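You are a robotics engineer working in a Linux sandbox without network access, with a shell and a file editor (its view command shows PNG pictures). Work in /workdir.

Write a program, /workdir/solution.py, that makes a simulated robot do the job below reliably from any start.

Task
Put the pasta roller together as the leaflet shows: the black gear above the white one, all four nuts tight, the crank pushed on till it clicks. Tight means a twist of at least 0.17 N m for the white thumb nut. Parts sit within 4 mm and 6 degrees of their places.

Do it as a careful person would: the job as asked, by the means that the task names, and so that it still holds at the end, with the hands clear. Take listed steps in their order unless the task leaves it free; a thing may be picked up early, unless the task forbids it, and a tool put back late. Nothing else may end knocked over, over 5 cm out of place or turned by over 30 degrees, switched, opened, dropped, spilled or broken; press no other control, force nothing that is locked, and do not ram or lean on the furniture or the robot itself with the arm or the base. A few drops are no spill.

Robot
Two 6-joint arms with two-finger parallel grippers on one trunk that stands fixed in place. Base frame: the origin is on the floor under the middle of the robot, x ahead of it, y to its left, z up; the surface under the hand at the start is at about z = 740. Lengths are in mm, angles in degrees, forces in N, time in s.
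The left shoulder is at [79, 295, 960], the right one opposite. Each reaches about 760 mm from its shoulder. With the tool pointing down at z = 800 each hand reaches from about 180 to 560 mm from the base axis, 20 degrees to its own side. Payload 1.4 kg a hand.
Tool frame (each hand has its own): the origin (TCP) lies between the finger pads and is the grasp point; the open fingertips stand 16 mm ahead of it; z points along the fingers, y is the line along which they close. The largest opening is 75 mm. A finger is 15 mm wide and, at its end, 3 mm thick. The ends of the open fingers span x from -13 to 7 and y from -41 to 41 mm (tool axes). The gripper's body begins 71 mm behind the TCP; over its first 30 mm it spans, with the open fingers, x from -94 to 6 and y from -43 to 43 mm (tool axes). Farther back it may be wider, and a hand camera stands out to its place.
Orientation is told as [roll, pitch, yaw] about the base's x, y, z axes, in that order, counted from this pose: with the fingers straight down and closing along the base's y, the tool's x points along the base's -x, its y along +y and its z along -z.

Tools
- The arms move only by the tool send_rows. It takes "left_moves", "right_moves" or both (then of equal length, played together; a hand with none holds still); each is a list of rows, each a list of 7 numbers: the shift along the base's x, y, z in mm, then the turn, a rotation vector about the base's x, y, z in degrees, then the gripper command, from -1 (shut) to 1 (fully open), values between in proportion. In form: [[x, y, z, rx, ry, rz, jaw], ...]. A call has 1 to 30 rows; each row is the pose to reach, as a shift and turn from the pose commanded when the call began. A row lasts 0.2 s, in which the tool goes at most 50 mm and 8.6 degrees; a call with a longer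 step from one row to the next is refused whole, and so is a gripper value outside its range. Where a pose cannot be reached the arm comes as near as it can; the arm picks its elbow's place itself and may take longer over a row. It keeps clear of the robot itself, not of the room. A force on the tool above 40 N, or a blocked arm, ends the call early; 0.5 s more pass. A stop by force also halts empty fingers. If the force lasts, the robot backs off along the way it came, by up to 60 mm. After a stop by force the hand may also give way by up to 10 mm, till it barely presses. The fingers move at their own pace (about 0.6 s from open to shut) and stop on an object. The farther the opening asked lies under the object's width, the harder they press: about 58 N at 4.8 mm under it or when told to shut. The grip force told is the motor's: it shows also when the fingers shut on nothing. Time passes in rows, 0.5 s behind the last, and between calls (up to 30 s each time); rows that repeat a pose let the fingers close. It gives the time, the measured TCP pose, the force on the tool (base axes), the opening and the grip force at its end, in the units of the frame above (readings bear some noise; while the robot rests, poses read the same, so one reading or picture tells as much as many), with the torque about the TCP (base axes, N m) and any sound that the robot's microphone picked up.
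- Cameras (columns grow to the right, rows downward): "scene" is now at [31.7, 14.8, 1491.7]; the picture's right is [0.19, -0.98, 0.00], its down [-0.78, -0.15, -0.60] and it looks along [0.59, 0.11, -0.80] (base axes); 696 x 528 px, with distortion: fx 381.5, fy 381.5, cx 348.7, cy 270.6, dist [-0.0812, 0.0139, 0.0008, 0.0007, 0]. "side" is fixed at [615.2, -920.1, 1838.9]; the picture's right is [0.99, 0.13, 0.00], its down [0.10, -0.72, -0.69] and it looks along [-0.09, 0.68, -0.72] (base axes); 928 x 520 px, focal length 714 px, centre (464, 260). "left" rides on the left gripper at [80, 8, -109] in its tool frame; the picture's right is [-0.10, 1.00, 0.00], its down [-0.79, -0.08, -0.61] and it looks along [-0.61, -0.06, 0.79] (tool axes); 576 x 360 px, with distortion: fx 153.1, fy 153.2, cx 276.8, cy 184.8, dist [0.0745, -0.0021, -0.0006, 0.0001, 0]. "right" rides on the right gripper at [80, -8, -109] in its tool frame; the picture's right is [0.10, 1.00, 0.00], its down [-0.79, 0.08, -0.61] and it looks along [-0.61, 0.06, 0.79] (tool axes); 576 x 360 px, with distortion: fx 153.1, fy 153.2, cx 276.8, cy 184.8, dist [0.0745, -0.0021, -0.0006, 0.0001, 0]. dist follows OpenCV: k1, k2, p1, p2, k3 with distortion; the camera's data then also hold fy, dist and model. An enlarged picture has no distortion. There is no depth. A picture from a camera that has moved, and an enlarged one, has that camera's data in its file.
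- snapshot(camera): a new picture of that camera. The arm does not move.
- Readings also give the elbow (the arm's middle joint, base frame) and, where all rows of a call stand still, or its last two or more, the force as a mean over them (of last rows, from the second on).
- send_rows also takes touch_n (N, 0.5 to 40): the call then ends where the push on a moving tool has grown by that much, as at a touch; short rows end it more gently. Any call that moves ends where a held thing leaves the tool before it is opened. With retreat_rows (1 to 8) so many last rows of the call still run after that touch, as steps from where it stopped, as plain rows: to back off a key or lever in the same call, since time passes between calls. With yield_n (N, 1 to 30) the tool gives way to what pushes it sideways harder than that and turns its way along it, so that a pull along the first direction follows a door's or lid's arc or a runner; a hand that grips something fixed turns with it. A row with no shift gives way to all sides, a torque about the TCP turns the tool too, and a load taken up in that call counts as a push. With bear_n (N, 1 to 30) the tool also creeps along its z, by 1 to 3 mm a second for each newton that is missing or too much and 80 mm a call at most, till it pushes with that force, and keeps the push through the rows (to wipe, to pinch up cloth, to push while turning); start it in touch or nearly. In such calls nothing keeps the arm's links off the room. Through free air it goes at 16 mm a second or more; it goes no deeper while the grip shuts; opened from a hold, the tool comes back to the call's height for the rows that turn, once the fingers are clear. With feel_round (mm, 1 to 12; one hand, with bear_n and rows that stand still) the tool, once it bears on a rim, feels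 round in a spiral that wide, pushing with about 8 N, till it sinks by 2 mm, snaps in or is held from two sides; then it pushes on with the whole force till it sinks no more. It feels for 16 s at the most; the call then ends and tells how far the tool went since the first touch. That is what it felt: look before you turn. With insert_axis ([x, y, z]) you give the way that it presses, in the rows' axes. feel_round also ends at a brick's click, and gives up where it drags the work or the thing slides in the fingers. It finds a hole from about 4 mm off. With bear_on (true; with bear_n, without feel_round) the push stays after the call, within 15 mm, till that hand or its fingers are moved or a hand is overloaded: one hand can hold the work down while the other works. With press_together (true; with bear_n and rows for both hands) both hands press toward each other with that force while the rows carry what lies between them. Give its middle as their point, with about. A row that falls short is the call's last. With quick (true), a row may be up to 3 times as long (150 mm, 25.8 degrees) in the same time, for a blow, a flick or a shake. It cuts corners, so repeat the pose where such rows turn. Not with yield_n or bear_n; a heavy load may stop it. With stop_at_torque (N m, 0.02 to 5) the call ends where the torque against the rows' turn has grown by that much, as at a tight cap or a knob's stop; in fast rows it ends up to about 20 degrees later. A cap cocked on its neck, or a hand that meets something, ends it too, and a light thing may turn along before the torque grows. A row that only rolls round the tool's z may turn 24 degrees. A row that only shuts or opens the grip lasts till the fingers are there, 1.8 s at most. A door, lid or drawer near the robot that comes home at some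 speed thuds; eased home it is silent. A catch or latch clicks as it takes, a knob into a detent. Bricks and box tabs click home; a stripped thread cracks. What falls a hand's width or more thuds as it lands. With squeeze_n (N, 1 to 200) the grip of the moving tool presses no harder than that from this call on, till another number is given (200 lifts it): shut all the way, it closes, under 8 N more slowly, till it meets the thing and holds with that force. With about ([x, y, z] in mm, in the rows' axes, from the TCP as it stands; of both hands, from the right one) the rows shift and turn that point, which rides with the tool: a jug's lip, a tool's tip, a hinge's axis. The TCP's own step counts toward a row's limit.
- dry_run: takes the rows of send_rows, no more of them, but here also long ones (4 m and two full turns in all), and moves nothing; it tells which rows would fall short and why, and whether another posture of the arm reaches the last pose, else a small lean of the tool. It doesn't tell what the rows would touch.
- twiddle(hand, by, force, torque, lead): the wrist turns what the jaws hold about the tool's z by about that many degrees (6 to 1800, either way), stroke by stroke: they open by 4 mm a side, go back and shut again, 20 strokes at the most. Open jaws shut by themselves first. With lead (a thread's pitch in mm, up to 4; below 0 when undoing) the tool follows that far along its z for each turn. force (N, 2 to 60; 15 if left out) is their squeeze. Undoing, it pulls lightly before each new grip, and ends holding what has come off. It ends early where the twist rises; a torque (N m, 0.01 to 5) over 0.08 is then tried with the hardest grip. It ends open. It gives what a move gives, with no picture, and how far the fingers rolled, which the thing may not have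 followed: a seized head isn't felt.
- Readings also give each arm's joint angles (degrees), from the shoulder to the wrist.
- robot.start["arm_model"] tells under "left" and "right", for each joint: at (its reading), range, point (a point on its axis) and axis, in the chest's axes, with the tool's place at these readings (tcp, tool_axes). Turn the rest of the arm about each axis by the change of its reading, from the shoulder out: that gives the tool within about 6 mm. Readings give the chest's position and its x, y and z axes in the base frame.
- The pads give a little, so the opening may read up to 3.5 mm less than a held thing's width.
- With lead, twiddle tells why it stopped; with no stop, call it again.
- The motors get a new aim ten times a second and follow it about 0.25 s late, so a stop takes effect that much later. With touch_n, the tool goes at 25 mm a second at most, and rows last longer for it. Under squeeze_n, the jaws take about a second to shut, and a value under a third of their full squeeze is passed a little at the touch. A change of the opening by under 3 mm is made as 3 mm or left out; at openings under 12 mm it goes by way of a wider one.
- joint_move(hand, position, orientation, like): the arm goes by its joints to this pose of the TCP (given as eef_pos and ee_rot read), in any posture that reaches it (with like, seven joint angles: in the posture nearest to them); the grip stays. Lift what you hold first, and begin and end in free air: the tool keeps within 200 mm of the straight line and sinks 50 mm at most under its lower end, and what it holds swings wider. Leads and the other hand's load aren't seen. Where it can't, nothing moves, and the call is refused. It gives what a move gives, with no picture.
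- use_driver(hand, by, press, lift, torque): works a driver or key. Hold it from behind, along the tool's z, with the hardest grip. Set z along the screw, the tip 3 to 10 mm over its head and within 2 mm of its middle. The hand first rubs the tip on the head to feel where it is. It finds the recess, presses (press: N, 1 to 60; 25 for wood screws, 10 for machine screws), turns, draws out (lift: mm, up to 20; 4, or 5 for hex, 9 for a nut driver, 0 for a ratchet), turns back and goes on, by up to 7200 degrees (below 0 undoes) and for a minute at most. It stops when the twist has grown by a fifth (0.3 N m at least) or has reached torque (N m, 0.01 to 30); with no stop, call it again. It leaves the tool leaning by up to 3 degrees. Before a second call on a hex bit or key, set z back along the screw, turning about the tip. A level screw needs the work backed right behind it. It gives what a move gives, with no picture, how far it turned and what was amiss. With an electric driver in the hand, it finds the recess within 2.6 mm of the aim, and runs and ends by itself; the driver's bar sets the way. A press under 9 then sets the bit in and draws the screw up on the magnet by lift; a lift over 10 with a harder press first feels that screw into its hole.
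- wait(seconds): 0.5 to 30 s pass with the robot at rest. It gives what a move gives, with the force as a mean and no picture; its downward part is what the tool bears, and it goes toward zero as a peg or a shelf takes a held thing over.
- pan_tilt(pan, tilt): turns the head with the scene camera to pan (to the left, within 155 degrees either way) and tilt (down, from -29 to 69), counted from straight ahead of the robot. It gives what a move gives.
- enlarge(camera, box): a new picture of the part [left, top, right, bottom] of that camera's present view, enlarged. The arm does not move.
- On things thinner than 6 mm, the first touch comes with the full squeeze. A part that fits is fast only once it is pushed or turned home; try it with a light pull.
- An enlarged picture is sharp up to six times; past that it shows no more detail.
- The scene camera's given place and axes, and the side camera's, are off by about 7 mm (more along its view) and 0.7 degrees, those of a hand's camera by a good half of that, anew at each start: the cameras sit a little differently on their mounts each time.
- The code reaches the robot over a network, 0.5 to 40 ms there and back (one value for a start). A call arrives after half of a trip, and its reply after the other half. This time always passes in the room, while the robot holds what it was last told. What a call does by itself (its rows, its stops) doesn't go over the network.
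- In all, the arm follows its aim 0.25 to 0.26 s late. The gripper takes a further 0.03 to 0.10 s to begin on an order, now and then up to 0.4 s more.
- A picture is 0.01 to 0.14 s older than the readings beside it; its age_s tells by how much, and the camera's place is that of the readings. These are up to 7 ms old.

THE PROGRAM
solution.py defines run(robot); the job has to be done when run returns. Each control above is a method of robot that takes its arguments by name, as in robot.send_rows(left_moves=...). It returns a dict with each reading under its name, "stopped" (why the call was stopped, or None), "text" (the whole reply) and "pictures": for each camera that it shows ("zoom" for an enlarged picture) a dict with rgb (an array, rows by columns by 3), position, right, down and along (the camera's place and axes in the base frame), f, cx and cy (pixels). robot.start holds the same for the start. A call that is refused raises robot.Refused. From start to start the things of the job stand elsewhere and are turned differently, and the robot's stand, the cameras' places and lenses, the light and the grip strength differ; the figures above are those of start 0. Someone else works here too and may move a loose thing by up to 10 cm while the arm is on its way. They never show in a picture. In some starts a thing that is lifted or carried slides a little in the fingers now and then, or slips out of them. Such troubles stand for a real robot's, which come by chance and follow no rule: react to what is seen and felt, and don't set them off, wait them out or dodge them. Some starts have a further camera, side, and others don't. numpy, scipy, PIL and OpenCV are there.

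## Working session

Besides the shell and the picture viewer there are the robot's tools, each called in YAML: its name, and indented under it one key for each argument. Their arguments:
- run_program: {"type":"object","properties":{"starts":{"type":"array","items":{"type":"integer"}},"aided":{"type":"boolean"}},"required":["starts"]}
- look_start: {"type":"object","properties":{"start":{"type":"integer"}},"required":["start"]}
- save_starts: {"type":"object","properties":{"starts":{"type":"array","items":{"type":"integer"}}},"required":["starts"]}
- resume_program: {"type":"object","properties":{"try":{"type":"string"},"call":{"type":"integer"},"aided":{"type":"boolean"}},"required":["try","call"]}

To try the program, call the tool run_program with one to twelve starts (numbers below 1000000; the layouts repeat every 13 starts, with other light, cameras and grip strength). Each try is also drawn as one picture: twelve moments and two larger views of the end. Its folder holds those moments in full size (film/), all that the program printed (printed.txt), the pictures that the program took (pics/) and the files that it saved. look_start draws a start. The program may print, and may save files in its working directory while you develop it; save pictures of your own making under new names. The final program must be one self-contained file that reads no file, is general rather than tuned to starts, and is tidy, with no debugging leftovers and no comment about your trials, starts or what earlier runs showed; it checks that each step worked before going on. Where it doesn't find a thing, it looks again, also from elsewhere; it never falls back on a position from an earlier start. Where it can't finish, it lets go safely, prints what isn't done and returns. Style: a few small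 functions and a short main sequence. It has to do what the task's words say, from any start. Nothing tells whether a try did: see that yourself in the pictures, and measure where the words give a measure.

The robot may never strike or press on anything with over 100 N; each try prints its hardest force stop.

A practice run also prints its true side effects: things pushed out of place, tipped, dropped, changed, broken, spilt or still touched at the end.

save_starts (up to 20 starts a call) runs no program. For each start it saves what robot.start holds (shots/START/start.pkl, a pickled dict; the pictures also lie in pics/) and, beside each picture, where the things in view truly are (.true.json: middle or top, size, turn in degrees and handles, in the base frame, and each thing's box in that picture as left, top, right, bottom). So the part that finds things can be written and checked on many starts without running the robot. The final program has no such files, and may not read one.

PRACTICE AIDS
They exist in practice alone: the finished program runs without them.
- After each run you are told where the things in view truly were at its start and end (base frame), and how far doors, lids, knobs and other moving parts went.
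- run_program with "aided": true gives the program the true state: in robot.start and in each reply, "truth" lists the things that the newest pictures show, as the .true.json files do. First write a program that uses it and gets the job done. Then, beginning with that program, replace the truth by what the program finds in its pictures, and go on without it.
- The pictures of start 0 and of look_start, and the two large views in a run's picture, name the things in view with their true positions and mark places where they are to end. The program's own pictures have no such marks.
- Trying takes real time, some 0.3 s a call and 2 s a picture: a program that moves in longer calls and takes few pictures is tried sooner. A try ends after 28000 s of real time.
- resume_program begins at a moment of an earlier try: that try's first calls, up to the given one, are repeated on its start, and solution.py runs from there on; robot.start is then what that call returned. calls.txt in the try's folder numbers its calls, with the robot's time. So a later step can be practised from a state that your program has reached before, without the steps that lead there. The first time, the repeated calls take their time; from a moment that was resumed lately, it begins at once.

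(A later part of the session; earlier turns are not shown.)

```bash
cd /workdir && grep -n "log(" src/[a-h]_*.py | grep -v "np.log" ; cat build.py; ./lg 23 59 602 712 | head -150
```

```text
src/f_arm.py:206:            log('TWIST', angle, self.reply[self.name + "_moment"][2], '%.1f %.1f' % (self.read[5], self.aim[5]), self.width)
src/h_job.py:383:            log('CONFIRM', seen.name, '%.2f' % score, int(10 * aside), difference(berth.part.pose, seen.pose), looks_red(view, seen, [self.frame]))
import sys,glob,os
src=''.join(open(f).read() for f in sorted(glob.glob('/workdir/src/[a-y]_*.py')))
if len(sys.argv)>1:
    src+='\n_CONFIG=%r\n'%sys.argv[1]+open('/workdir/src/zdev.py').read()
    if os.path.exists('/workdir/src/zexp.py'): src+=open('/workdir/src/zexp.py').read()
compile(src,'s','exec'); open('/workdir/solution.py','w').write(src); print(src.count('\n'),'lines')
602 1168s fit right frame f386 score 0.70/0.65 [-0.48 0.1 0.91 -0.15 0 -0.03] [0.05 -0.26 0 0 -0 -0.08]
602 1168s fit right nut f386 score 0.78/0.78 [0.24 -0.24 -0.42 -2.08 -0.46 -0.07]
602 1168s CONFIRM nut 0.78 2 [0.24 -0.24 -0.42 -2.08 -0.46 -0.07] False
602 1168s CK 16
602 1168s STEP 16
602 1168s plan nut [500 -300 756] 'right' 23.5 [0  0  21.5] [0. 0. -1] 'q' [-4. 48. 86. 45. -1. -84] 'to' [309. 3. 871] [58. 33. 82. 64. 0. 62] cost 4
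603 1173s go r 19 [500 -300 800] err [0.4 -2.8 -0.2] w 42.6 F [0 0 2] M 0.02
605 1174s fit right nut f593 score 0.63/0.66 [1.35 -0.21 0.23 -0.02 0.07 0.06] [0.23 0.58 -0 0 -0 -4.98]
606 1176s go r 9 [500 -300 770] err [0 -2.4 -0.7] w 42.6 F [-1 0 2] M -0.02
607 1177s grip r 0 22.7 58.2
609 1187s go r 39 [308 5 911] err [-0.5 -0.8 0.3] w 22.7 F [-0 1 0] M -0.03
611 1188s fit right frame f370 score 0.74/0.66 [0.31 0.26 -0.73 0.1 0.04 0.04] [-0.24 0.03 -0 -0 -0 0.05]
611 1188s GAP [0.76 -0.95 15.2] [0.33 0.09 2.26]
611 1188s fit right nut f370 score 0.71/0.71 [-0.03 -1.08 -2.3 -0.9 -0.03 0.02]
611 1188s fit right nut f370 score 0.77/0.77 [-0.06 -0.57 -2.59 3.47 0.29 -0.05]
612 1191s go r 9 [309 4 904] err [-0.2 -1.6 -0.8] w 22.7 F [-0 -1 1] M 0.04
612 1191s GAP [1.61 0.07 4.22] [0.53 -0.15 2.15]
613 1193s go r 6 [309 5 896] err [-0.6 -4.2 2.2] w 22.7 F [-2 -4 0] M 0.05
613 1193s GAP [3.3 -0.27 -0.82] [0.56 -0.29 1.83]
614 1195s go r 10 [309 6 896] err [-1.6 -4.1 1.5] w 22.7 F [-2 -4 5] M 0.02
614 1195s GAP [1.85 -1.23 -1.31] [0.31 -0.46 2.13]
615 1198s go r 12 [309 6 896] err [-1.3 -4.1 1.9] w 22.7 F [-3 -4 5] M 0.05
615 1198s GAP [2.02 -0.18 -1.45] [0.47 -0.34 2.18]
616 1201s go r 12 [309 6 895] err [-1.4 -2.7 2] w 22.7 F [-2 -4 5] M 0.05
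616 1201s GAP [0.28 -1.02 -1.49] [0.44 -0.13 2.17]
617 1204s go r 12 [310 5 895] err [0.6 -3.1 2.2] w 22.7 F [-3 -0 6] M 0.03
617 1204s GAP [1.89 2.35 -1.25] [0.63 -0.59 2.19]
619 1205s fit right frame f364 score 0.76/0.65 [-0.26 0.21 -0.87 -0.02 -0.09 -0.07] [0.16 0.46 -0 0 0 -0.11]
619 1205s GAP [1.52 1.8 -0.41] [0.65 -0.47 2.27]
619 1205s fit right nut f364 score 0.74/0.74 [-0.02 -0.25 -0.29 -0.01 0.16 0]
619 1205s fit right nut f364 score 0.74/0.74 [-0.02 -0.3 -0.4 0.15 0.18 0]
620 1209s go r 12 [308 5 896] err [-0.1 -0.7 1.8] w 22.7 F [1 -0 7] M 0.04
620 1209s GAP [-0.7 -1.47 -0.94] [0.34 -0.09 2.44]
621 1212s go r 13 [310 4 896] err [0.3 -2.4 2.1] w 22.7 F [-4 -1 5] M 0.03
621 1212s GAP [1.89 2.03 -0.87] [0.6 -0.13 2.26]
622 1215s go r 12 [308 6 896] err [0 -1.7 2.1] w 22.7 F [2 -1 6] M 0.05
622 1215s GAP [-0.58 -0.6 -0.82] [0.45 0.1 2.09]
623 1217s go r 11 [309 3 896] err [0.1 -2.2 1.9] w 22.7 F [-1 -0 5] M 0.04
623 1217s GAP [2.9 0.7 -0.91] [0.63 -0.36 2.46]
625 1218s fit right frame f364 score 0.78/0.65 [-0.24 -0.74 -0.37 0.25 -0.08 0.01] [0.97 -0.73 -0 -0 -0.01 -0.02]
625 1218s GAP [1.35 1.98 -0.55] [0.8 -0.15 2.48]
625 1218s fit right nut f364 score 0.74/0.74 [-0.03 -0.01 -0.02 0.13 0.05 0]
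625 1218s fit right nut f364 score 0.74/0.74 [-0 0.15 -0.03 1.09 -0.16 -0.01]
626 1222s go r 10 [308 4 904] err [0.2 -1.2 -1] w 22.7 F [-0 0 1] M 0.04
626 1222s GAP [0.27 0.4 3.94] [0.47 -0.04 2.05]
627 1223s go r 6 [308 4 896] err [-0.4 -2.9 3] w 22.7 F [-1 -1 4] M 0.05
627 1223s GAP [1.87 -0.37 0] [0.42 -0.2 2.26]
628 1226s go r 12 [309 5 897] err [-1.1 -3.5 1] w 22.7 F [-3 -4 5] M 0.02
628 1226s GAP [1.13 -0.43 -1.05] [0.26 -0.2 2.55]
629 1229s go r 13 [310 5 896] err [-1.1 -2.9 2.3] w 22.7 F [-3 -4 5] M 0.05
629 1229s GAP [1.06 0.42 -0.78] [0.43 -0.1 2.16]
630 1232s go r 12 [308 5 896] err [-1.2 -2 1.9] w 22.7 F [-1 -3 5] M 0.04
630 1232s GAP [-0.66 -1.45 -0.92] [0.32 0.06 2.25]
631 1235s go r 12 [309 2 896] err [-0.2 -1.6 2.3] w 22.7 F [-2 0 5] M 0.06
631 1235s GAP [1.9 0.7 -0.63] [0.62 -0.21 2.27]
633 1236s fit right frame f364 score 0.78/0.66 [0.24 0.43 0.09 -0.08 0.04 -0] [-0.7 0.34 0 0 0 0.01]
633 1236s GAP [3.07 0.11 -0.73] [0.57 -0.29 2.25]
633 1236s fit right nut f364 score 0.75/0.75 [-0.04 -0.08 -0.11 -0.13 0.13 0]
633 1236s fit right nut f364 score 0.75/0.75 [-0.02 0.14 -0.08 1.08 -0.01 -0.01]
634 1240s go r 12 [308 6 896] err [-1.5 -2.9 1.6] w 22.7 F [-2 -5 4] M 0.01
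634 1240s GAP [0.25 -1.59 -1.3] [0.46 0.12 2.04]
635 1242s go r 11 [310 4 896] err [-0.5 -3.3 2.3] w 22.7 F [-4 -3 4] M 0.03
635 1242s GAP [2.15 1.16 -1.03] [0.83 -0.09 2.36]
636 1246s go r 13 [308 6 896] err [-1 -2.5 1.7] w 22.7 F [-2 -6 4] M 0.04
636 1246s GAP [-0.13 -1.22 -1.35] [0.42 -0.02 2.24]
637 1248s go r 12 [309 3 896] err [0.4 -1.9 2.3] w 22.7 F [-1 1 6] M 0.01
637 1248s GAP [2.26 1.58 -1.1] [0.88 -0.17 2.47]
639 1250s fit right frame f364 score 0.75/0.66 [-0.05 0.04 -0.25 -0.02 -0.03 -0.01] [0.04 0.13 -0 0 0 -0.02]
639 1250s GAP [2.3 1.39 -0.86] [0.85 -0.16 2.39]
639 1250s fit right nut f364 score 0.75/0.75 [0.01 0.05 0.22 -0.57 0.04 0.01]
639 1250s fit right nut f364 score 0.75/0.75 [-0 0.11 0.32 -0.56 0.07 0.01]
640 1253s go r 11 [308 5 904] err [-0.7 -1.5 -1.6] w 22.7 F [0 -0 2] M 0.05
640 1253s GAP [0.43 -0.76 3.3] [0.26 -0.14 2.07]
641 1255s go r 6 [309 5 896] err [-1.1 -2.8 2.9] w 22.7 F [-0 2 3] M 0.05
641 1255s GAP [1.48 -0.69 -0.17] [0.22 -0.19 2.09]
642 1257s go r 11 [311 4 897] err [-3.1 -1.9 1.5] w 22.7 F [-2 0 6] M 0.02
642 1257s GAP [1.71 -0.26 -0.73] [0.32 0.01 2.39]
643 1260s go r 12 [311 5 896] err [-2.6 -2.8 2.1] w 22.7 F [-3 -4 5] M 0.06
643 1260s GAP [0.92 -0.17 -0.65] [0.32 0.01 2.39]
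644 1263s go r 12 [309 6 896] err [-2.4 -1.9 1.7] w 22.7 F [-2 -3 5] M 0.03
644 1263s GAP [-0.96 -2.02 -0.98] [0.23 0.15 1.98]
645 1266s go r 11 [309 3 896] err [-0.5 -1.2 2] w 22.7 F [-4 0 6] M 0.04
645 1266s GAP [2.03 -0.04 -1.02] [0.6 -0.06 2.2]
647 1267s fit right frame f364 score 0.78/0.67 [-0.09 -0.25 -0.41 0.17 0 0.02] [0.32 -0.23 -0 -0 -0 0.04]
647 1267s GAP [1.54 0.44 -0.61] [0.75 0.03 2.15]
647 1267s fit right nut f364 score 0.77/0.77 [-0.02 -0.11 -0.18 0.08 -0.06 0]
647 1267s fit right nut f364 score 0.77/0.77 [-0.01 -0.12 -0.26 0.34 -0.11 0]
648 1271s go r 12 [307 1 896] err [-0.4 -0.2 1.9] w 22.7 F [-1 -2 5] M 0.06
648 1271s GAP [1.97 -1.95 -0.97] [0.53 0.4 2.24]
649 1274s go r 13 [311 4 896] err [-1.3 -1.8 2.1] w 22.7 F [-4 -4 4] M 0.03
649 1274s GAP [0.42 1.01 -0.91] [0.58 -0.05 2.24]
650 1277s go r 12 [309 6 896] err [-1.7 -1.8 1.9] w 22.7 F [-3 -6 5] M 0.04
650 1277s GAP [-1.49 -1.41 -1.04] [0.33 0.13 2.3]
651 1280s go r 12 [306 3 896] err [1.2 -1.2 2.1] w 22.7 F [2 4 8] M 0.01
651 1280s GAP [1.58 -0.51 -1.02] [0.71 0.27 2.15]
651 1280s SETBACK the nut does not go in
654 1283s go l 6 [224 443 1010] err [-1.3 0.3 -2.1] w 35.6 F [-2 -2 -2] M 0.03
657 1286s go r 5 [309 4 909] err [-1.3 -0.9 -1.8] w 22.7 F [-3 -6 -3] M 0.05
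657 1286s GAP [-0.38 -1.13 8.05] [-0.19 -0.18 -0.09]
659 1295s go r 38 [500 -300 783] err [2.2 -0.1 1.1] w 22.7 F [-1 1 2] M 0.02
659 1295s GAP [294.45 205.2 -114.88] [-0.05 -0.25 147.08]
660 1297s go r 6 [500 -301 769] err [-2.4 -0.2 -1.6] w 22.7 F [1 -0 3] M -0.01
660 1297s GAP [294.8 200.3 -132.02] [-0.14 0.56 147.09]
663 1300s go r 4 [498 -300 788] err [-1.4 0.1 -1.7] w 29.7 F [0 0 -2] M -0.02
665 1301s fit right nut f585 score 0.63/0.63 [-0.66 1.15 0 0 0 -4.97]
665 1301s fit right nut f585 score 0.63/0.66 [0.35 -0.03 0.8 -0.12 0.01 0.18] [-0.02 0.83 0 0 -0 9.89]
666 1305s go r 16 [217 -458 1008] err [0.5 -1.4 -0.3] w 29.7 F [3 -1 2] M 0.0
669 1305s found nut [497 -298 756 0 -0 -0 83]
670 1305s found nut [498 -298 756 0 0 0 71]
671 1318s go r 12 [498 -298 840] err [-1.2 -0.5 0.6] w 29.7 F [-5 -1 0] M 0.03
673 1319s fit right nut f616 score 0.68/0.72 [1.43 -0.16 -0.99 0.02 0.04 -0.14] [-0.99 0.05 -0 -0 0 -0.15]
673 1319s WAYUP 0.65*62 0.18*63
674 1322s go r 13 [498 -299 839] err [-0.3 0.1 -0.4] w 29.7 F [4 0 -0] M 0.02
676 1324s fit right nut f614 score 0.66/0.72 [0.19 1.46 0.4 -0.16 0.06 -0.05] [2.93 0.21 0.01 -0.01 -0.01 3.56]
676 1324s WAYUP 0.68*79 0.07*51
676 1324s plan nut [500 -298 755] 'right' 23.5 [0  0  21.5] [0. 0. -1] 'q' [-4. 48. 85. 45. -1. -81] 'to' [310. 2. 871] [58. 33. 81. 64. 0. 62] cost 4
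677 1326s go r 10 [499 -298 799] err [0.6 -0.8 0.1] w 42.6 F [-1 -1 1] M -0.01
679 1327s fit right nut f591 score 0.61/0.65 [0.17 0.05 -0.07 -0.03 -0.05 0.05] [-0.44 0.53 0 0 0.02 -2.8]
680 1330s go r 8 [499 -298 769] err [-0.5 0.4 0.7] w 42.6 F [0 -0 2] M 0.01
681 1330s grip r 0 22.7 58.1
683 1340s go r 38 [311 2 913] err [-0.4 1.9 -0.4] w 22.7 F [-1 -0 2] M -0.03
685 1341s fit right frame f373 score 0.75/0.66 [1.06 -0.32 -0.45 0.04 -0.04 -0.03] [-0.46 -0.5 -0 0 -0 -0.13]
685 1341s GAP [-1.51 1.24 14.13] [-0.28 0.28 0.29]
685 1341s fit right nut f373 score 0.73/0.73 [0.11 0.2 -1 3.52 -0.44 0]
685 1341s fit right nut f373 score 0.76/0.76 [0.19 -0.34 -1.72 3.41 -0.56 0]
686 1344s go r 10 [310 1 904] err [0.3 -0 -1.3] w 22.7 F [2 1 2] M -0.03
686 1344s GAP [-0.04 0.16 3.64] [0.02 -0.09 -0.04]
687 1346s go r 5 [310 1 896] err [0.2 -0.8 -0.4] w 22.7 F [0 0 1] M -0.03
687 1346s GAP [0.78 0.18 -3.44] [0.11 -0.04 -0.06]
688 1346s go r 2 [310 1 893] err [0.4 0.3 -2.2] w 22.7 F [-0 1 6] M 0.01
688 1346s GAP [-0.21 0.13 -8.2] [-0.29 -0.15 0.2]
691 1350s go r 4 [311 0 912] err [-1.5 -0.6 -1.7] w 29.7 F [-1 0 -1] M 0.0
692 1352s go r 11 [310 7 930] err [0.1 0.4 -0.8] w 29.7 F [-2 -4 -1] M 0.04
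694 1354s fit right frame f382 score 0.80/0.66 [-0.31 -0.27 -0.38 0.04 0.03 0.03] [0.31 -0.06 -0 -0 0 0.07]
694 1354s fit right nut f382 score 0.73/0.73 [-0.06 0.26 0.07 0.03 -0.33 -0.14]
694 1354s CONFIRM nut 0.73 2 [-0.06 0.26 0.07 0.03 -0.33 -0.14] False
695 1358s go r 14 [309 2 917] err [-1.1 -0.6 -1.8] w 34.7 F [1 1 1] M -0.01
697 1359s fit right frame f373 score 0.36/0.64 [0.68 0.22 -2.43 -0.29 -0.03 0.08] [-0.25 -0.41 -0 0 0 0.07]
697 1359s SETBACK the frame does not show where it was
700 1362s go l 3 [224 443 1010] err [0.7 0.3 -0] w 35.6 F [2 2 1] M -0.02
703 1370s go r 27 [217 -458 1008] err [0.1 -1 0.1] w 34.7 F [2 -2 1] M 0.01
707 1377s go r 26 [310 2 917] err [-2.8 0.2 -1.6] w 34.7 F [1 0 1] M -0.02
709 1378s fit right frame f371 score 0.37/0.64 [1.08 0.25 -2.72 -0.27 -0.04 0.12] [-0.29 -0.61 -0 0 0 0.09]
709 1378s SETBACK the frame does not show where it was
712 1382s go l 3 [224 443 1010] err [-0 -0.1 0.6] w 35.6 F [2 2 1] M 0.02
```

```bash
cd /workdir && cat src/h_job.py
```

```text
# ---------------------------------------------------------------- handling parts

WORK_PLACE = pose((335, 85, TABLE_Z), turn(-90 * Z))  # where both hands reach all over the frame
TRIES = 8
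LOOKOUTS = [(0, -5, 120, 45, 0, 0), (0, 45, 48, 75, 0, 85), (-28, 25, 85, 62, 0, 0)]  # joint angles of the left arm
THREAD = 6  # how far a nut goes down from where its thread takes
FEET = 110  # how far the frame's feet are from its middle
# In the frame's axes: a part's place, for how many mm before it the fit is close, after how many of them the part has
# surely entered, and the axes whose z leads out of it
Seat = namedtuple("Seat", "name place depth sunk axes", defaults=[2.5, np.eye(3)])
SEATS = [Seat("tray", (0, 0, 13.6), 4.3),
         *[Seat("feed table", (0, y, 13.6), 8.5) for y in (60, -60)],
         *[Seat("block", (x, 0, 46.1), 69) for x in (-80, 80)], Seat("white roller", (0, 0, 73.1), 22),
         *[Seat("block", (x, 0, 80.1), 35) for x in (-80, 80)], Seat("black roller", (0, 0, 107.1), 22),
         *[Seat("bridge", (x, 0, 115), 22) for x in (-80, 80)],
         *[Seat("nut", (x, y, 131), 6) for x in (-80, 80) for y in (25, -25)],
         Seat("crank", (94.5, 0, 105.9), 15, 6, turn(90 * Y))]


class Berth:
    """A part on its way into a seat. Offsets are in the seat's axes, counted from its mouth."""

    def __init__(self, frame, seat, move):
        self.frame, self.seat, (self.part, self.arm, self.grip) = frame, seat, move[:3]
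        self.trim, self.lean, self.drag = 0 * Z, 0 * Z, 1.0
        self.goal = Body(None, inverse(frame.pose) @ move.goal, frame)

    def outward(self, offset):
        return self.frame.pose[:3, :3] @ self.seat.axes @ offset

    def gap(self):
        return (self.part.pose - self.goal.pose)[:3, 3] @ self.outward(np.eye(3)) - self.seat.depth * Z

    def part_at(self, offset):
        at = self.goal.pose
        return pose(at[:3, 3] + self.outward(offset + self.seat.depth * Z), turn(self.outward(self.lean)) @ at[:3, :3])

    def tool_at(self, offset):
        return self.part_at(offset + self.trim) @ inverse(self.part.local)

    def go(self, *offsets, pace, push=0 * Z):
        self.arm.glide(*map(self.tool_at, offsets), pace=pace, push=self.outward(push))

    def hover(self, offset):
        """Brings the part before the seat, and learns by how much the arm has to aim beside it."""
        self.drag = 1.0
        for _ in range(3):
            self.go(offset + 5 * Z, offset, pace=6)
            miss = (offset - self.gap()) * (X + Y)
            self.trim = np.clip(self.trim + 0.6 * miss, -4, 4)
            if length(miss) < 1.8:
                return

    def slide_in(self, attempt):
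        """Sets the part on the rim of its seat and slides it across; tells whether it has dropped in."""
        if self.gap()[2] > 3 or length(self.gap()[:2]) > 3.5 or attempt in (2, 4):
            self.hover(5 * Z)
            self.go(-3 * Z, pace=4)
        for sweep in range(5):
            aside, height = self.gap() * (X + Y), self.gap()[2]
            if height < -self.seat.sunk or sweep == 4 or length(aside) > 6:
                return height < -self.seat.sunk and length(aside) < 5
            across = unit(0.35 * attempt * spokes(Z, 4)[sweep] - aside)
            self.go(aside + (length(aside) + 1.5) * across + (min(height, 0) - 2) * Z, pace=1.5, push=self.drag * across - 4 * Z)
            self.drag = np.clip(self.drag + 0.15 * (1.5 - self.gap() @ across), 0, 5)

    def toe_in(self, attempt):
        """Sets a flat part on the rim of its seat, dips a corner in, slides that into the seat's corner and levels
        the part; tells whether it has dropped in."""
        corner = (X + Y) * SIGNS[attempt % 2]
        self.go(7 * Z - 5 * corner, pace=6)
        self.go(-3 * Z - 5 * corner, pace=4, push=-2 * Z)
        rim, self.lean = self.gap()[2], np.cross(Z, corner) * [4, 2.5, 0]
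        self.go(-3 * Z - 5 * corner, pace=8, push=-2 * Z)
        self.go(-3 * Z + 3 * corner, pace=2.5, push=2.5 * corner - 2 * Z)
        self.lean = 0 * Z
        self.go(-7 * Z + 2 * corner, pace=8, push=1.5 * corner - 2 * Z)
        dropped = rim - self.gap()[2] > self.seat.depth - 1.1
        if dropped:
            self.part.local = inverse(self.arm.tool.pose) @ self.goal.pose
        return dropped

    def press(self, rocking):
        """Pushes the part down its seat, rocking it with so many N."""
        home = -self.seat.depth * Z
        if rocking:
            pushes = [self.outward(rocking * (0.6 * spoke - Z)) for spoke in spokes(Z, 12)]
            self.arm.play(self.arm.joints_at(np.array([self.tool_at(home + 2 * spoke) for spoke in spokes(Z, 12)])), np.array(pushes))
        self.go(home, pace=12, push=-4 * Z)

    def is_home(self):
        """Whether the part is so far in that it will settle in its place."""
        return self.gap()[2] + self.seat.depth < 1.5 + self.seat.depth / 9 and length(self.gap()[:2]) < 3.5

    def snap_on(self):
        """Pushes the part on, harder and harder, till it is heard to click."""
        arm = self.arm
        for force in (10, 14, 17, 20, 23):
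            if "snap" in arm.heard:
                break
            with suppress(Setback):
                arm.play([arm.joints_at(self.tool_at(self.gap() * Z - 2 * Z))] * 2, self.outward(-force * Z))
        if "snap" not in arm.heard:
            raise Setback(f"the {self.part.name} does not click")


def post_gaps(at):
    """The ways that the frame's two near posts still have to go."""
    posts = [middle for middle, _, _ in KINDS["frame"].pinches]
    return (apply(WORK_PLACE, posts) - apply(at, posts)) * (X + Y)


def towed(frame, post, mats):
    """The poses that the frame takes by itself while one post is drawn, till it is there or something is in the way."""
    way = [frame.pose]
    while len(way) < 80:
        at, gaps = way[-1], post_gaps(way[-1])
        pull, lever = gaps[post] - 0.3 * gaps[1 - post], at[:3, :3] @ KINDS["frame"].pinches[post][0]
        spin = np.degrees(np.cross(lever, 3 * unit(pull))[2] / FEET ** 2)
        after = Body(frame.shape, pose(at[:3, 3] + 3 * unit(pull), turn(spin * Z) @ at[:3, :3]))
        if length(pull) < 3 or turn_of(at @ inverse(WORK_PLACE))[2] * np.sign(spin) > 30 \
                or clearance([after], mats) < min(clearance([frame], mats) - 1, 3):
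            break
        way.append(after.pose)
    return way[1:]


def next_tow(arms, frame, things):
    """The move by one post that brings the frame nearest to the work place, and the frame's way."""
    mats = [thing for thing in things if thing.name == "mat"]
    ways = [towed(frame, post, mats) for post in (0, 1)]
    tows = [(post, way[:count]) for post, way in enumerate(ways) for count in range(len(way), 2, -8)]
    for post, way in sorted(tows, key=lambda tow: np.square(post_gaps(tow[1][-1])).sum()):
        if move := best_move(arms, frame, grips(frame, [KINDS["frame"].pinches[post]]), way[-1:], things):
            return move, way
    raise Setback("no way to draw the frame nearer")


class Job:
    def __init__(self, robot):
        self.arms = [Arm(robot, "left", 1), Arm(robot, "right", -1)]
        for arm in self.arms:
            arm.prepare()
        self.bench = Bench(robot)
        self.robot, self.things = robot, self.bench.things
        self.frame = self.handled = self.origin = self.berth = None

    def get_bearings(self):
        """Finds the things, and lets each hand see its side of the bench."""
        self.bench.survey()
        self.frame, = self.bench.all("frame")
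        if self.frame.pose[1, 0] > 0:
            self.frame.local = self.frame.local @ turned(180 * Z)
        for arm in self.arms[::-1]:
            self.use(arm)
            mat = self.bench.nearest("mat", arm.shoulder[:3, 3])
            x, y, _ = mat.middle - arm.shoulder[:3, 3]
            for posture in LOOKOUTS:
                arm.travel(arm.mirrored(posture) + np.eye(6)[0] * np.degrees(np.arctan2(y, x)), self.things)
                self.look(arm, mat)

    def look(self, arm, thing, points=None, slack=2):
        """Measures where the hand is beside a thing, and how a part sits in the hand."""
        view = arm.see(thing.vertices if points is None else points)
        near = [other for other in self.things if other not in (thing, arm.held) and length(other.middle - thing.middle) < 200]
        loose = {thing: self.bench.leeway(thing, slack, 50 * slack / length(thing.shape.half))}
        if slack > 2:
            Fit([view], [thing], loose, near + arm.bodies()[:3]).seek()
        arm.locate(view, [thing, *near], loose)
        return view

    def use(self, arm):
        """Takes the other hand out of the way."""
        for other in self.arms:
            if other is not arm and np.abs(other.q - other.rest).max() > 5:
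                other.travel(other.rest, self.things)

    def take(self, move):
        """Shuts a hand on a part."""
        part, arm, grip = move[:3]
        self.handled = part
        self.use(arm)
        hovers = (grip.tool @ pose(-back * Z) for back in range(25, 200, 5))
        hover = next(at for at in hovers if clearance(hand_bodies(Body(None, part.pose @ at), grip.width - 4), [part]) > 15)
        arm.jaw = opening(grip.width, True)
        arm.travel(arm.joints_at(part.pose @ hover), self.things)
        self.look(arm, part)
        arm.descend(part.pose @ hover @ pose(8 * Z), part.pose @ grip.tool)
        arm.grip(0)
        if arm.width < 1 or abs(arm.width - grip.width) > 3.5:
            raise Setback(f"the fingers missed the {part.name}")
        arm.held, arm.heard, self.origin = part, "", part.pose
        part.put_on(arm.tool)
        part.local[1, 3] += (inverse(grip.tool) - part.local)[1] @ grip.tool[:, 3]

    def let_go(self, arm):
        arm.relax()
        part, width, arm.held = arm.held, arm.width, None
        part.put_on(None)
        arm.jaw = opening(width + 1, False)
        arm.send([arm.read])
        aways = (arm.tool.pose @ pose(-back * Z) for back in range(15, 200, 5))
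        arm.glide(next(at for at in aways if clearance(hand_bodies(Body(None, at), width - 4), [part]) > 8), pace=25)

    def fetch_frame(self, near_enough=18):
        """Draws the frame to the work place, by one post after the other."""
        frame, pull = self.frame, 17
        for _ in range(10):
            if length(post_gaps(frame.pose)).max() < near_enough:
                return
            move, way = next_tow(self.arms, frame, self.things)
            self.take(move)
            arm, post = move.arm, inverse(frame.local)
            ahead = unit((way[-1] @ post - arm.tool.pose)[:3, 3])
            with suppress(Setback):
                arm.follow(arm.joints_at(np.array(way) @ post), pace=15, push=pull * ahead + 4 * Z)
            self.let_go(arm)
            frame.local = lain(frame, TABLE_Z)
            arm.take_up()
            self.look(arm, frame, slack=10)
            pull = np.clip(pull + ((way[-1] - frame.pose) @ post)[:3, 3] @ ahead / 12, 8, 19)
        raise Setback("the frame does not come nearer")

    def put(self, arm, goal):
        """Sets the held part down."""
        part = arm.held
        tool = goal @ inverse(part.local)
        arm.travel(arm.joints_at(pose(14 * Z) @ tool), self.things)
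        arm.glide(pose(-1.5 * Z) @ tool, pace=5, push=-2 * Z)
        self.let_go(arm)
        foot = apply(goal, part.shape.vertices)[:, 2].min()
        part.local = lain(part, TABLE_Z if foot < TABLE_Z + 5 else foot)
        self.look(arm, part, slack=4)

    def rake(self, part):
        """Draws a part nearer with the fingertips."""
        arm = min(self.arms, key=lambda arm: length(part.middle - arm.shoulder[:3, 3]))
        self.handled = part
        self.use(arm)
        tool, outward = rake_pose(arm, part)
        arm.jaw = min(0.55 * np.ptp(part.vertices @ tool[:3, 1]), 75)
        arm.travel(arm.joints_at(pose(25 * Z - 10 * outward) @ tool), self.things)
        self.look(arm, part)
        tool, outward = rake_pose(arm, part)
        pull = rake_pull(arm, part, outward, self.things)
        arm.descend(pose(18 * Z) @ tool, tool)
        arm.glide(pose(pull - 12 * outward - 2 * Z) @ tool, pose(pull + 18 * Z) @ tool, pace=15)
        part.local = pose(pull) @ part.local
        self.look(arm, part, slack=10)

    def search_seat(self, berth):
        """Looks whether a lost part lies in or on its seat."""
        view = self.view_seat(berth, 1.5)
        poses = [berth.part_at(offset) for offset in (-berth.seat.depth * Z, 0 * Z, *8 * spokes(Z, 4))]
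        sightings = [self.inspect(berth, view, at) for at in poses]
        for score, seen in sorted(sightings, key=lambda sighting: -sighting[0]):
            if score > 0.55 and not looks_red(view, seen, [self.frame]):
                berth.part.local = seen.pose
                self.things.append(berth.part)
                break
        self.clear_hand(berth.arm)

    def search(self, seat):
        """Looks around the frame for a missing part, with the hands' cameras."""
        for arm in self.arms:
            if seat.name in self.bench.missing():
                self.use(arm)
                arm.travel(arm.mirrored(LOOKOUTS[1]), self.things)
                self.look(arm, self.frame)
                places = apply(self.frame.pose, [(0, 130, 4), (-130 * arm.side, 100, 4), (-130 * arm.side, -20, 4)])
                areas = [Area(arm.see(around(place, 70)), place, 80) for place in places]
                self.bench.strays += self.bench.find(seat.name, areas, 0.55, True)

    def check_way_up(self, move):
        """Whether a part that has strayed stands as it seems to, seen from two sides, and not on its head."""
        part, arm, grip = move[:3]
        over, *rolled = (pose(70 * Z) @ part.pose @ grip.tool @ turned(roll * Z) for roll in (0, -80, 80))
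        upright, inverted, others = [0.5], [0.5], [thing for thing in self.things if thing is not part]
        self.handled = part
        self.use(arm)
        for tool in (min(rolled, key=partial(reach_cost, arm)), over):
            if reach_cost(arm, tool) < np.inf and clearance(arm.bodies(tool), FURNITURE + others) > 10:
                arm.travel(arm.joints_at(tool), self.things)
                for matches, new in zip((upright, inverted), telling_matches(self.look(arm, part), part, others + arm.bodies()[:3])):
                    matches.extend(new)
        if np.mean(inverted) < np.mean(upright) + 0.1:
            return True
        part.local = overturned(part)
        return False

    def choose(self, seat):
        """The way to bring a loose part to its seat. A part that lies awkwardly is first put handy."""
        if seat.name in self.bench.missing():
            self.search(seat)
        parts = sorted((part for part in self.bench.all(seat.name) if not part.carrier), key=lambda part: part.middle[0])
        if not parts:
            raise Setback(f"no {seat.name} to be seen")
        goals = [self.frame.pose @ pose(seat.place) @ turned(twin) for twin in KINDS[seat.name].twins]
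        entry = self.frame.pose[:3, :3] @ seat.axes @ (seat.depth * Z)
        unsure = parts[0] in self.bench.strays and seat.name in ("block", "nut")
        for _ in range(9):
            if move := direct_move(self.arms, parts[0], goals, self.things, entry):
                if not unsure or self.check_way_up(move):
                    return move
            else:
                self.put_handy(parts, goals, entry)
        raise Setback(f"no way to take the {seat.name}")

    def put_handy(self, parts, goals, entry):
        """Moves the first of these parts, or one that is in its way, to where it is easier to take."""
        moves = (handier_move(self.arms, part, goals, self.things, entry) or righting_move(self.arms, part, self.things)
                 for part in parts if clearance([part], parts[:1]) < 20)
        if move := next(filter(None, moves), None):
            self.take(move)
            self.put(move.arm, move.goal)
        else:
            self.rake(parts[0])

    def watch(self, berth):
        """Measures where the hand is before a seat, and where the part is as long as it shows well."""
        mouth = apply(berth.part_at(0 * Z), berth.part.shape.middle)
        view = self.look(berth.arm, self.frame, np.vstack([apply(berth.part.pose if berth.arm.held else berth.goal.pose, berth.part.shape.vertices), mouth + 45 * spokes(Z, 8)]), 1)
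        if berth.arm.held and berth.gap()[2] > -8 and berth.part.name != "tray":
            berth.arm.measure_hold(view, self.things)
        return view

    def insert(self, berth):
        enter = berth.toe_in if berth.part.name == "tray" else berth.slide_in
        for attempt in range(6):
            self.watch(berth)
            if enter(attempt):
                for rocking in (0, 6):
                    berth.press(rocking)
                    if not berth.is_home():
                        self.watch(berth)
                    if berth.is_home():
                        return
            if berth.gap()[2] < -berth.seat.sunk:
                berth.go(berth.gap() * (X + Y) + 10 * Z, pace=12)
        raise Setback(f"the {berth.part.name} does not go in")

    def mount(self, seat):
        self.fetch_frame(40)
        move = self.choose(seat)
        berth = self.berth = Berth(self.frame, seat, move)
        self.take(move)
        if seat.name == "tray":  # the frame will hide it
            move.arm.glide(pose(20 * Z) @ move.arm.tool.pose, pace=12)
            move.arm.measure_hold(move.arm.see(move.part.vertices), self.things)
        berth.arm.travel(berth.arm.joints_at(berth.tool_at(14 * Z)), self.things)
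        self.insert(berth)
        if seat.name == "crank":
            berth.snap_on()
        self.let_go(berth.arm)
        if seat.name != "crank" and not self.confirm(berth):
            berth.part.put_on(None)
            raise Setback(f"the {seat.name} does not sit in its place")

    def view_seat(self, berth, far):
        """Looks at a seat with the empty hand, from so far aside that the posts do not hide it."""
        aside = far * self.frame.pose[:3, :3] @ (-0.7 * berth.seat.depth * np.sign(berth.seat.place[0]), 0, 32)
        self.use(berth.arm)
        berth.arm.travel(berth.arm.joints_at(pose(aside) @ berth.part_at(0 * Z) @ berth.grip.tool), self.things)
        return self.watch(berth)

    def inspect(self, berth, view, at):
        """Fits the free part to a view, beginning at this pose; gives how well it shows, and where."""
        part = Body(berth.part.shape, at, name=berth.part.name)
        others = [thing for thing in self.things if thing is not berth.part] + berth.arm.bodies()[:3]
        return Fit([view], [part], {part: leeway([2, 2, 3, 3, 3, 3])}, others).seek().score(), part

    def confirm(self, berth, lower=0):
        """Looks whether a part that was let go sits in its seat; if in doubt, also from farther away."""
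        part = berth.part
        part.carrier, part.local = self.frame, pose(-lower * Z) @ berth.goal.local
        for far in (1, 2):
            view = self.view_seat(berth, far)
            score, seen = self.inspect(berth, view, part.pose)
            offset = seen.middle - part.middle
            aside = length(np.cross(unit(seen.middle - view.camera.pose[:3, 3]), offset))
            log('CONFIRM', seen.name, '%.2f' % score, int(10 * aside), difference(berth.part.pose, seen.pose), looks_red(view, seen, [self.frame]))
            if score > 0.4 and aside < 3.5 and not (lower and offset[2] > 3):
                return True
        return False

    def tighten(self, berth):
        """Screws a nut down, stroke by stroke, till it takes the twist."""
        arm = berth.arm
        circle = np.array([pose(berth.seat.place + 17.5 * Z, turn(-spin * Z) @ DOWN) for spin in range(0, 360, 10)])
        first = np.abs(arm.joints_at(self.frame.pose @ circle)[:, 5] - 109).argmin()
        stroke = np.roll(circle, -first, axis=0)[:22]
        self.use(arm)
        arm.jaw = 35
        arm.travel(arm.joints_at(self.frame.pose @ pose(29 * Z) @ stroke[0]), self.things)
        self.watch(berth)
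        arm.descend(*[self.frame.pose @ pose(height * Z) @ stroke[0] for height in (21, 3)])
        arm.screw(self.frame.pose @ stroke)
        arm.glide(pose(25 * Z) @ arm.tool.pose, pace=25, squeeze_n=200)
        if not self.confirm(berth, THREAD):
            raise Setback("the nut is not down")

    def assemble(self, seat):
        self.persist(self.mount, seat)
        if seat.name == "nut":
            self.persist(self.tighten, self.berth)

    def clear_hand(self, arm):
        """Puts back what a hand holds, and takes it out of the way."""
        part = arm.held
        arm.note(self.robot.wait(seconds=0.5))
        arm.take_up()
        if part is self.frame:
            self.let_go(arm)
        elif part and arm.width > 1.5:
            if self.berth and self.berth.part is part and length(self.berth.gap()) < 30:
                self.berth.go(10 * Z, pace=12)
            self.put(arm, self.origin)
        elif part:
            arm.held = None
            part.put_on(None)
        elif arm.jaw == 0:
            arm.grip(arm.width + 10)
        arm.travel(arm.rest, self.things)

    def take_stock(self):
        """Clears the hands, and looks where everything has got to."""
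        for arm in self.arms:
            self.clear_hand(arm)
        areas, berth = self.bench.review(self.handled), self.berth
        if berth and berth.part not in self.things and berth.part.name in self.bench.missing() and length(berth.gap()[:2]) < 30:
            self.search_seat(berth)
        self.bench.complete(areas, toppled=True)

    def persist(self, step, *arguments):
        """Does a step, and tries again after a setback."""
        for attempt in range(TRIES):
            try:
                if attempt:
                    self.take_stock()
                return step(*arguments)
            except (Setback, self.robot.Refused):
                if attempt == TRIES - 1:
                    raise

    def withdraw(self):
        for arm in self.arms:
            for _ in range(TRIES):
                with suppress(Setback, self.robot.Refused):
                    self.clear_hand(arm)
                    break


def run(robot):
    job, to_fit = Job(robot), list(SEATS)
    try:
        job.persist(job.get_bearings)
        job.persist(job.fetch_frame)
        while to_fit:
            job.assemble(to_fit[0])
            del to_fit[0]
    except (Setback, robot.Refused) as setback:
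        print(f"Not finished: {setback}. Still to fit: {', '.join(seat.name for seat in to_fit)}.")
    job.withdraw()
```

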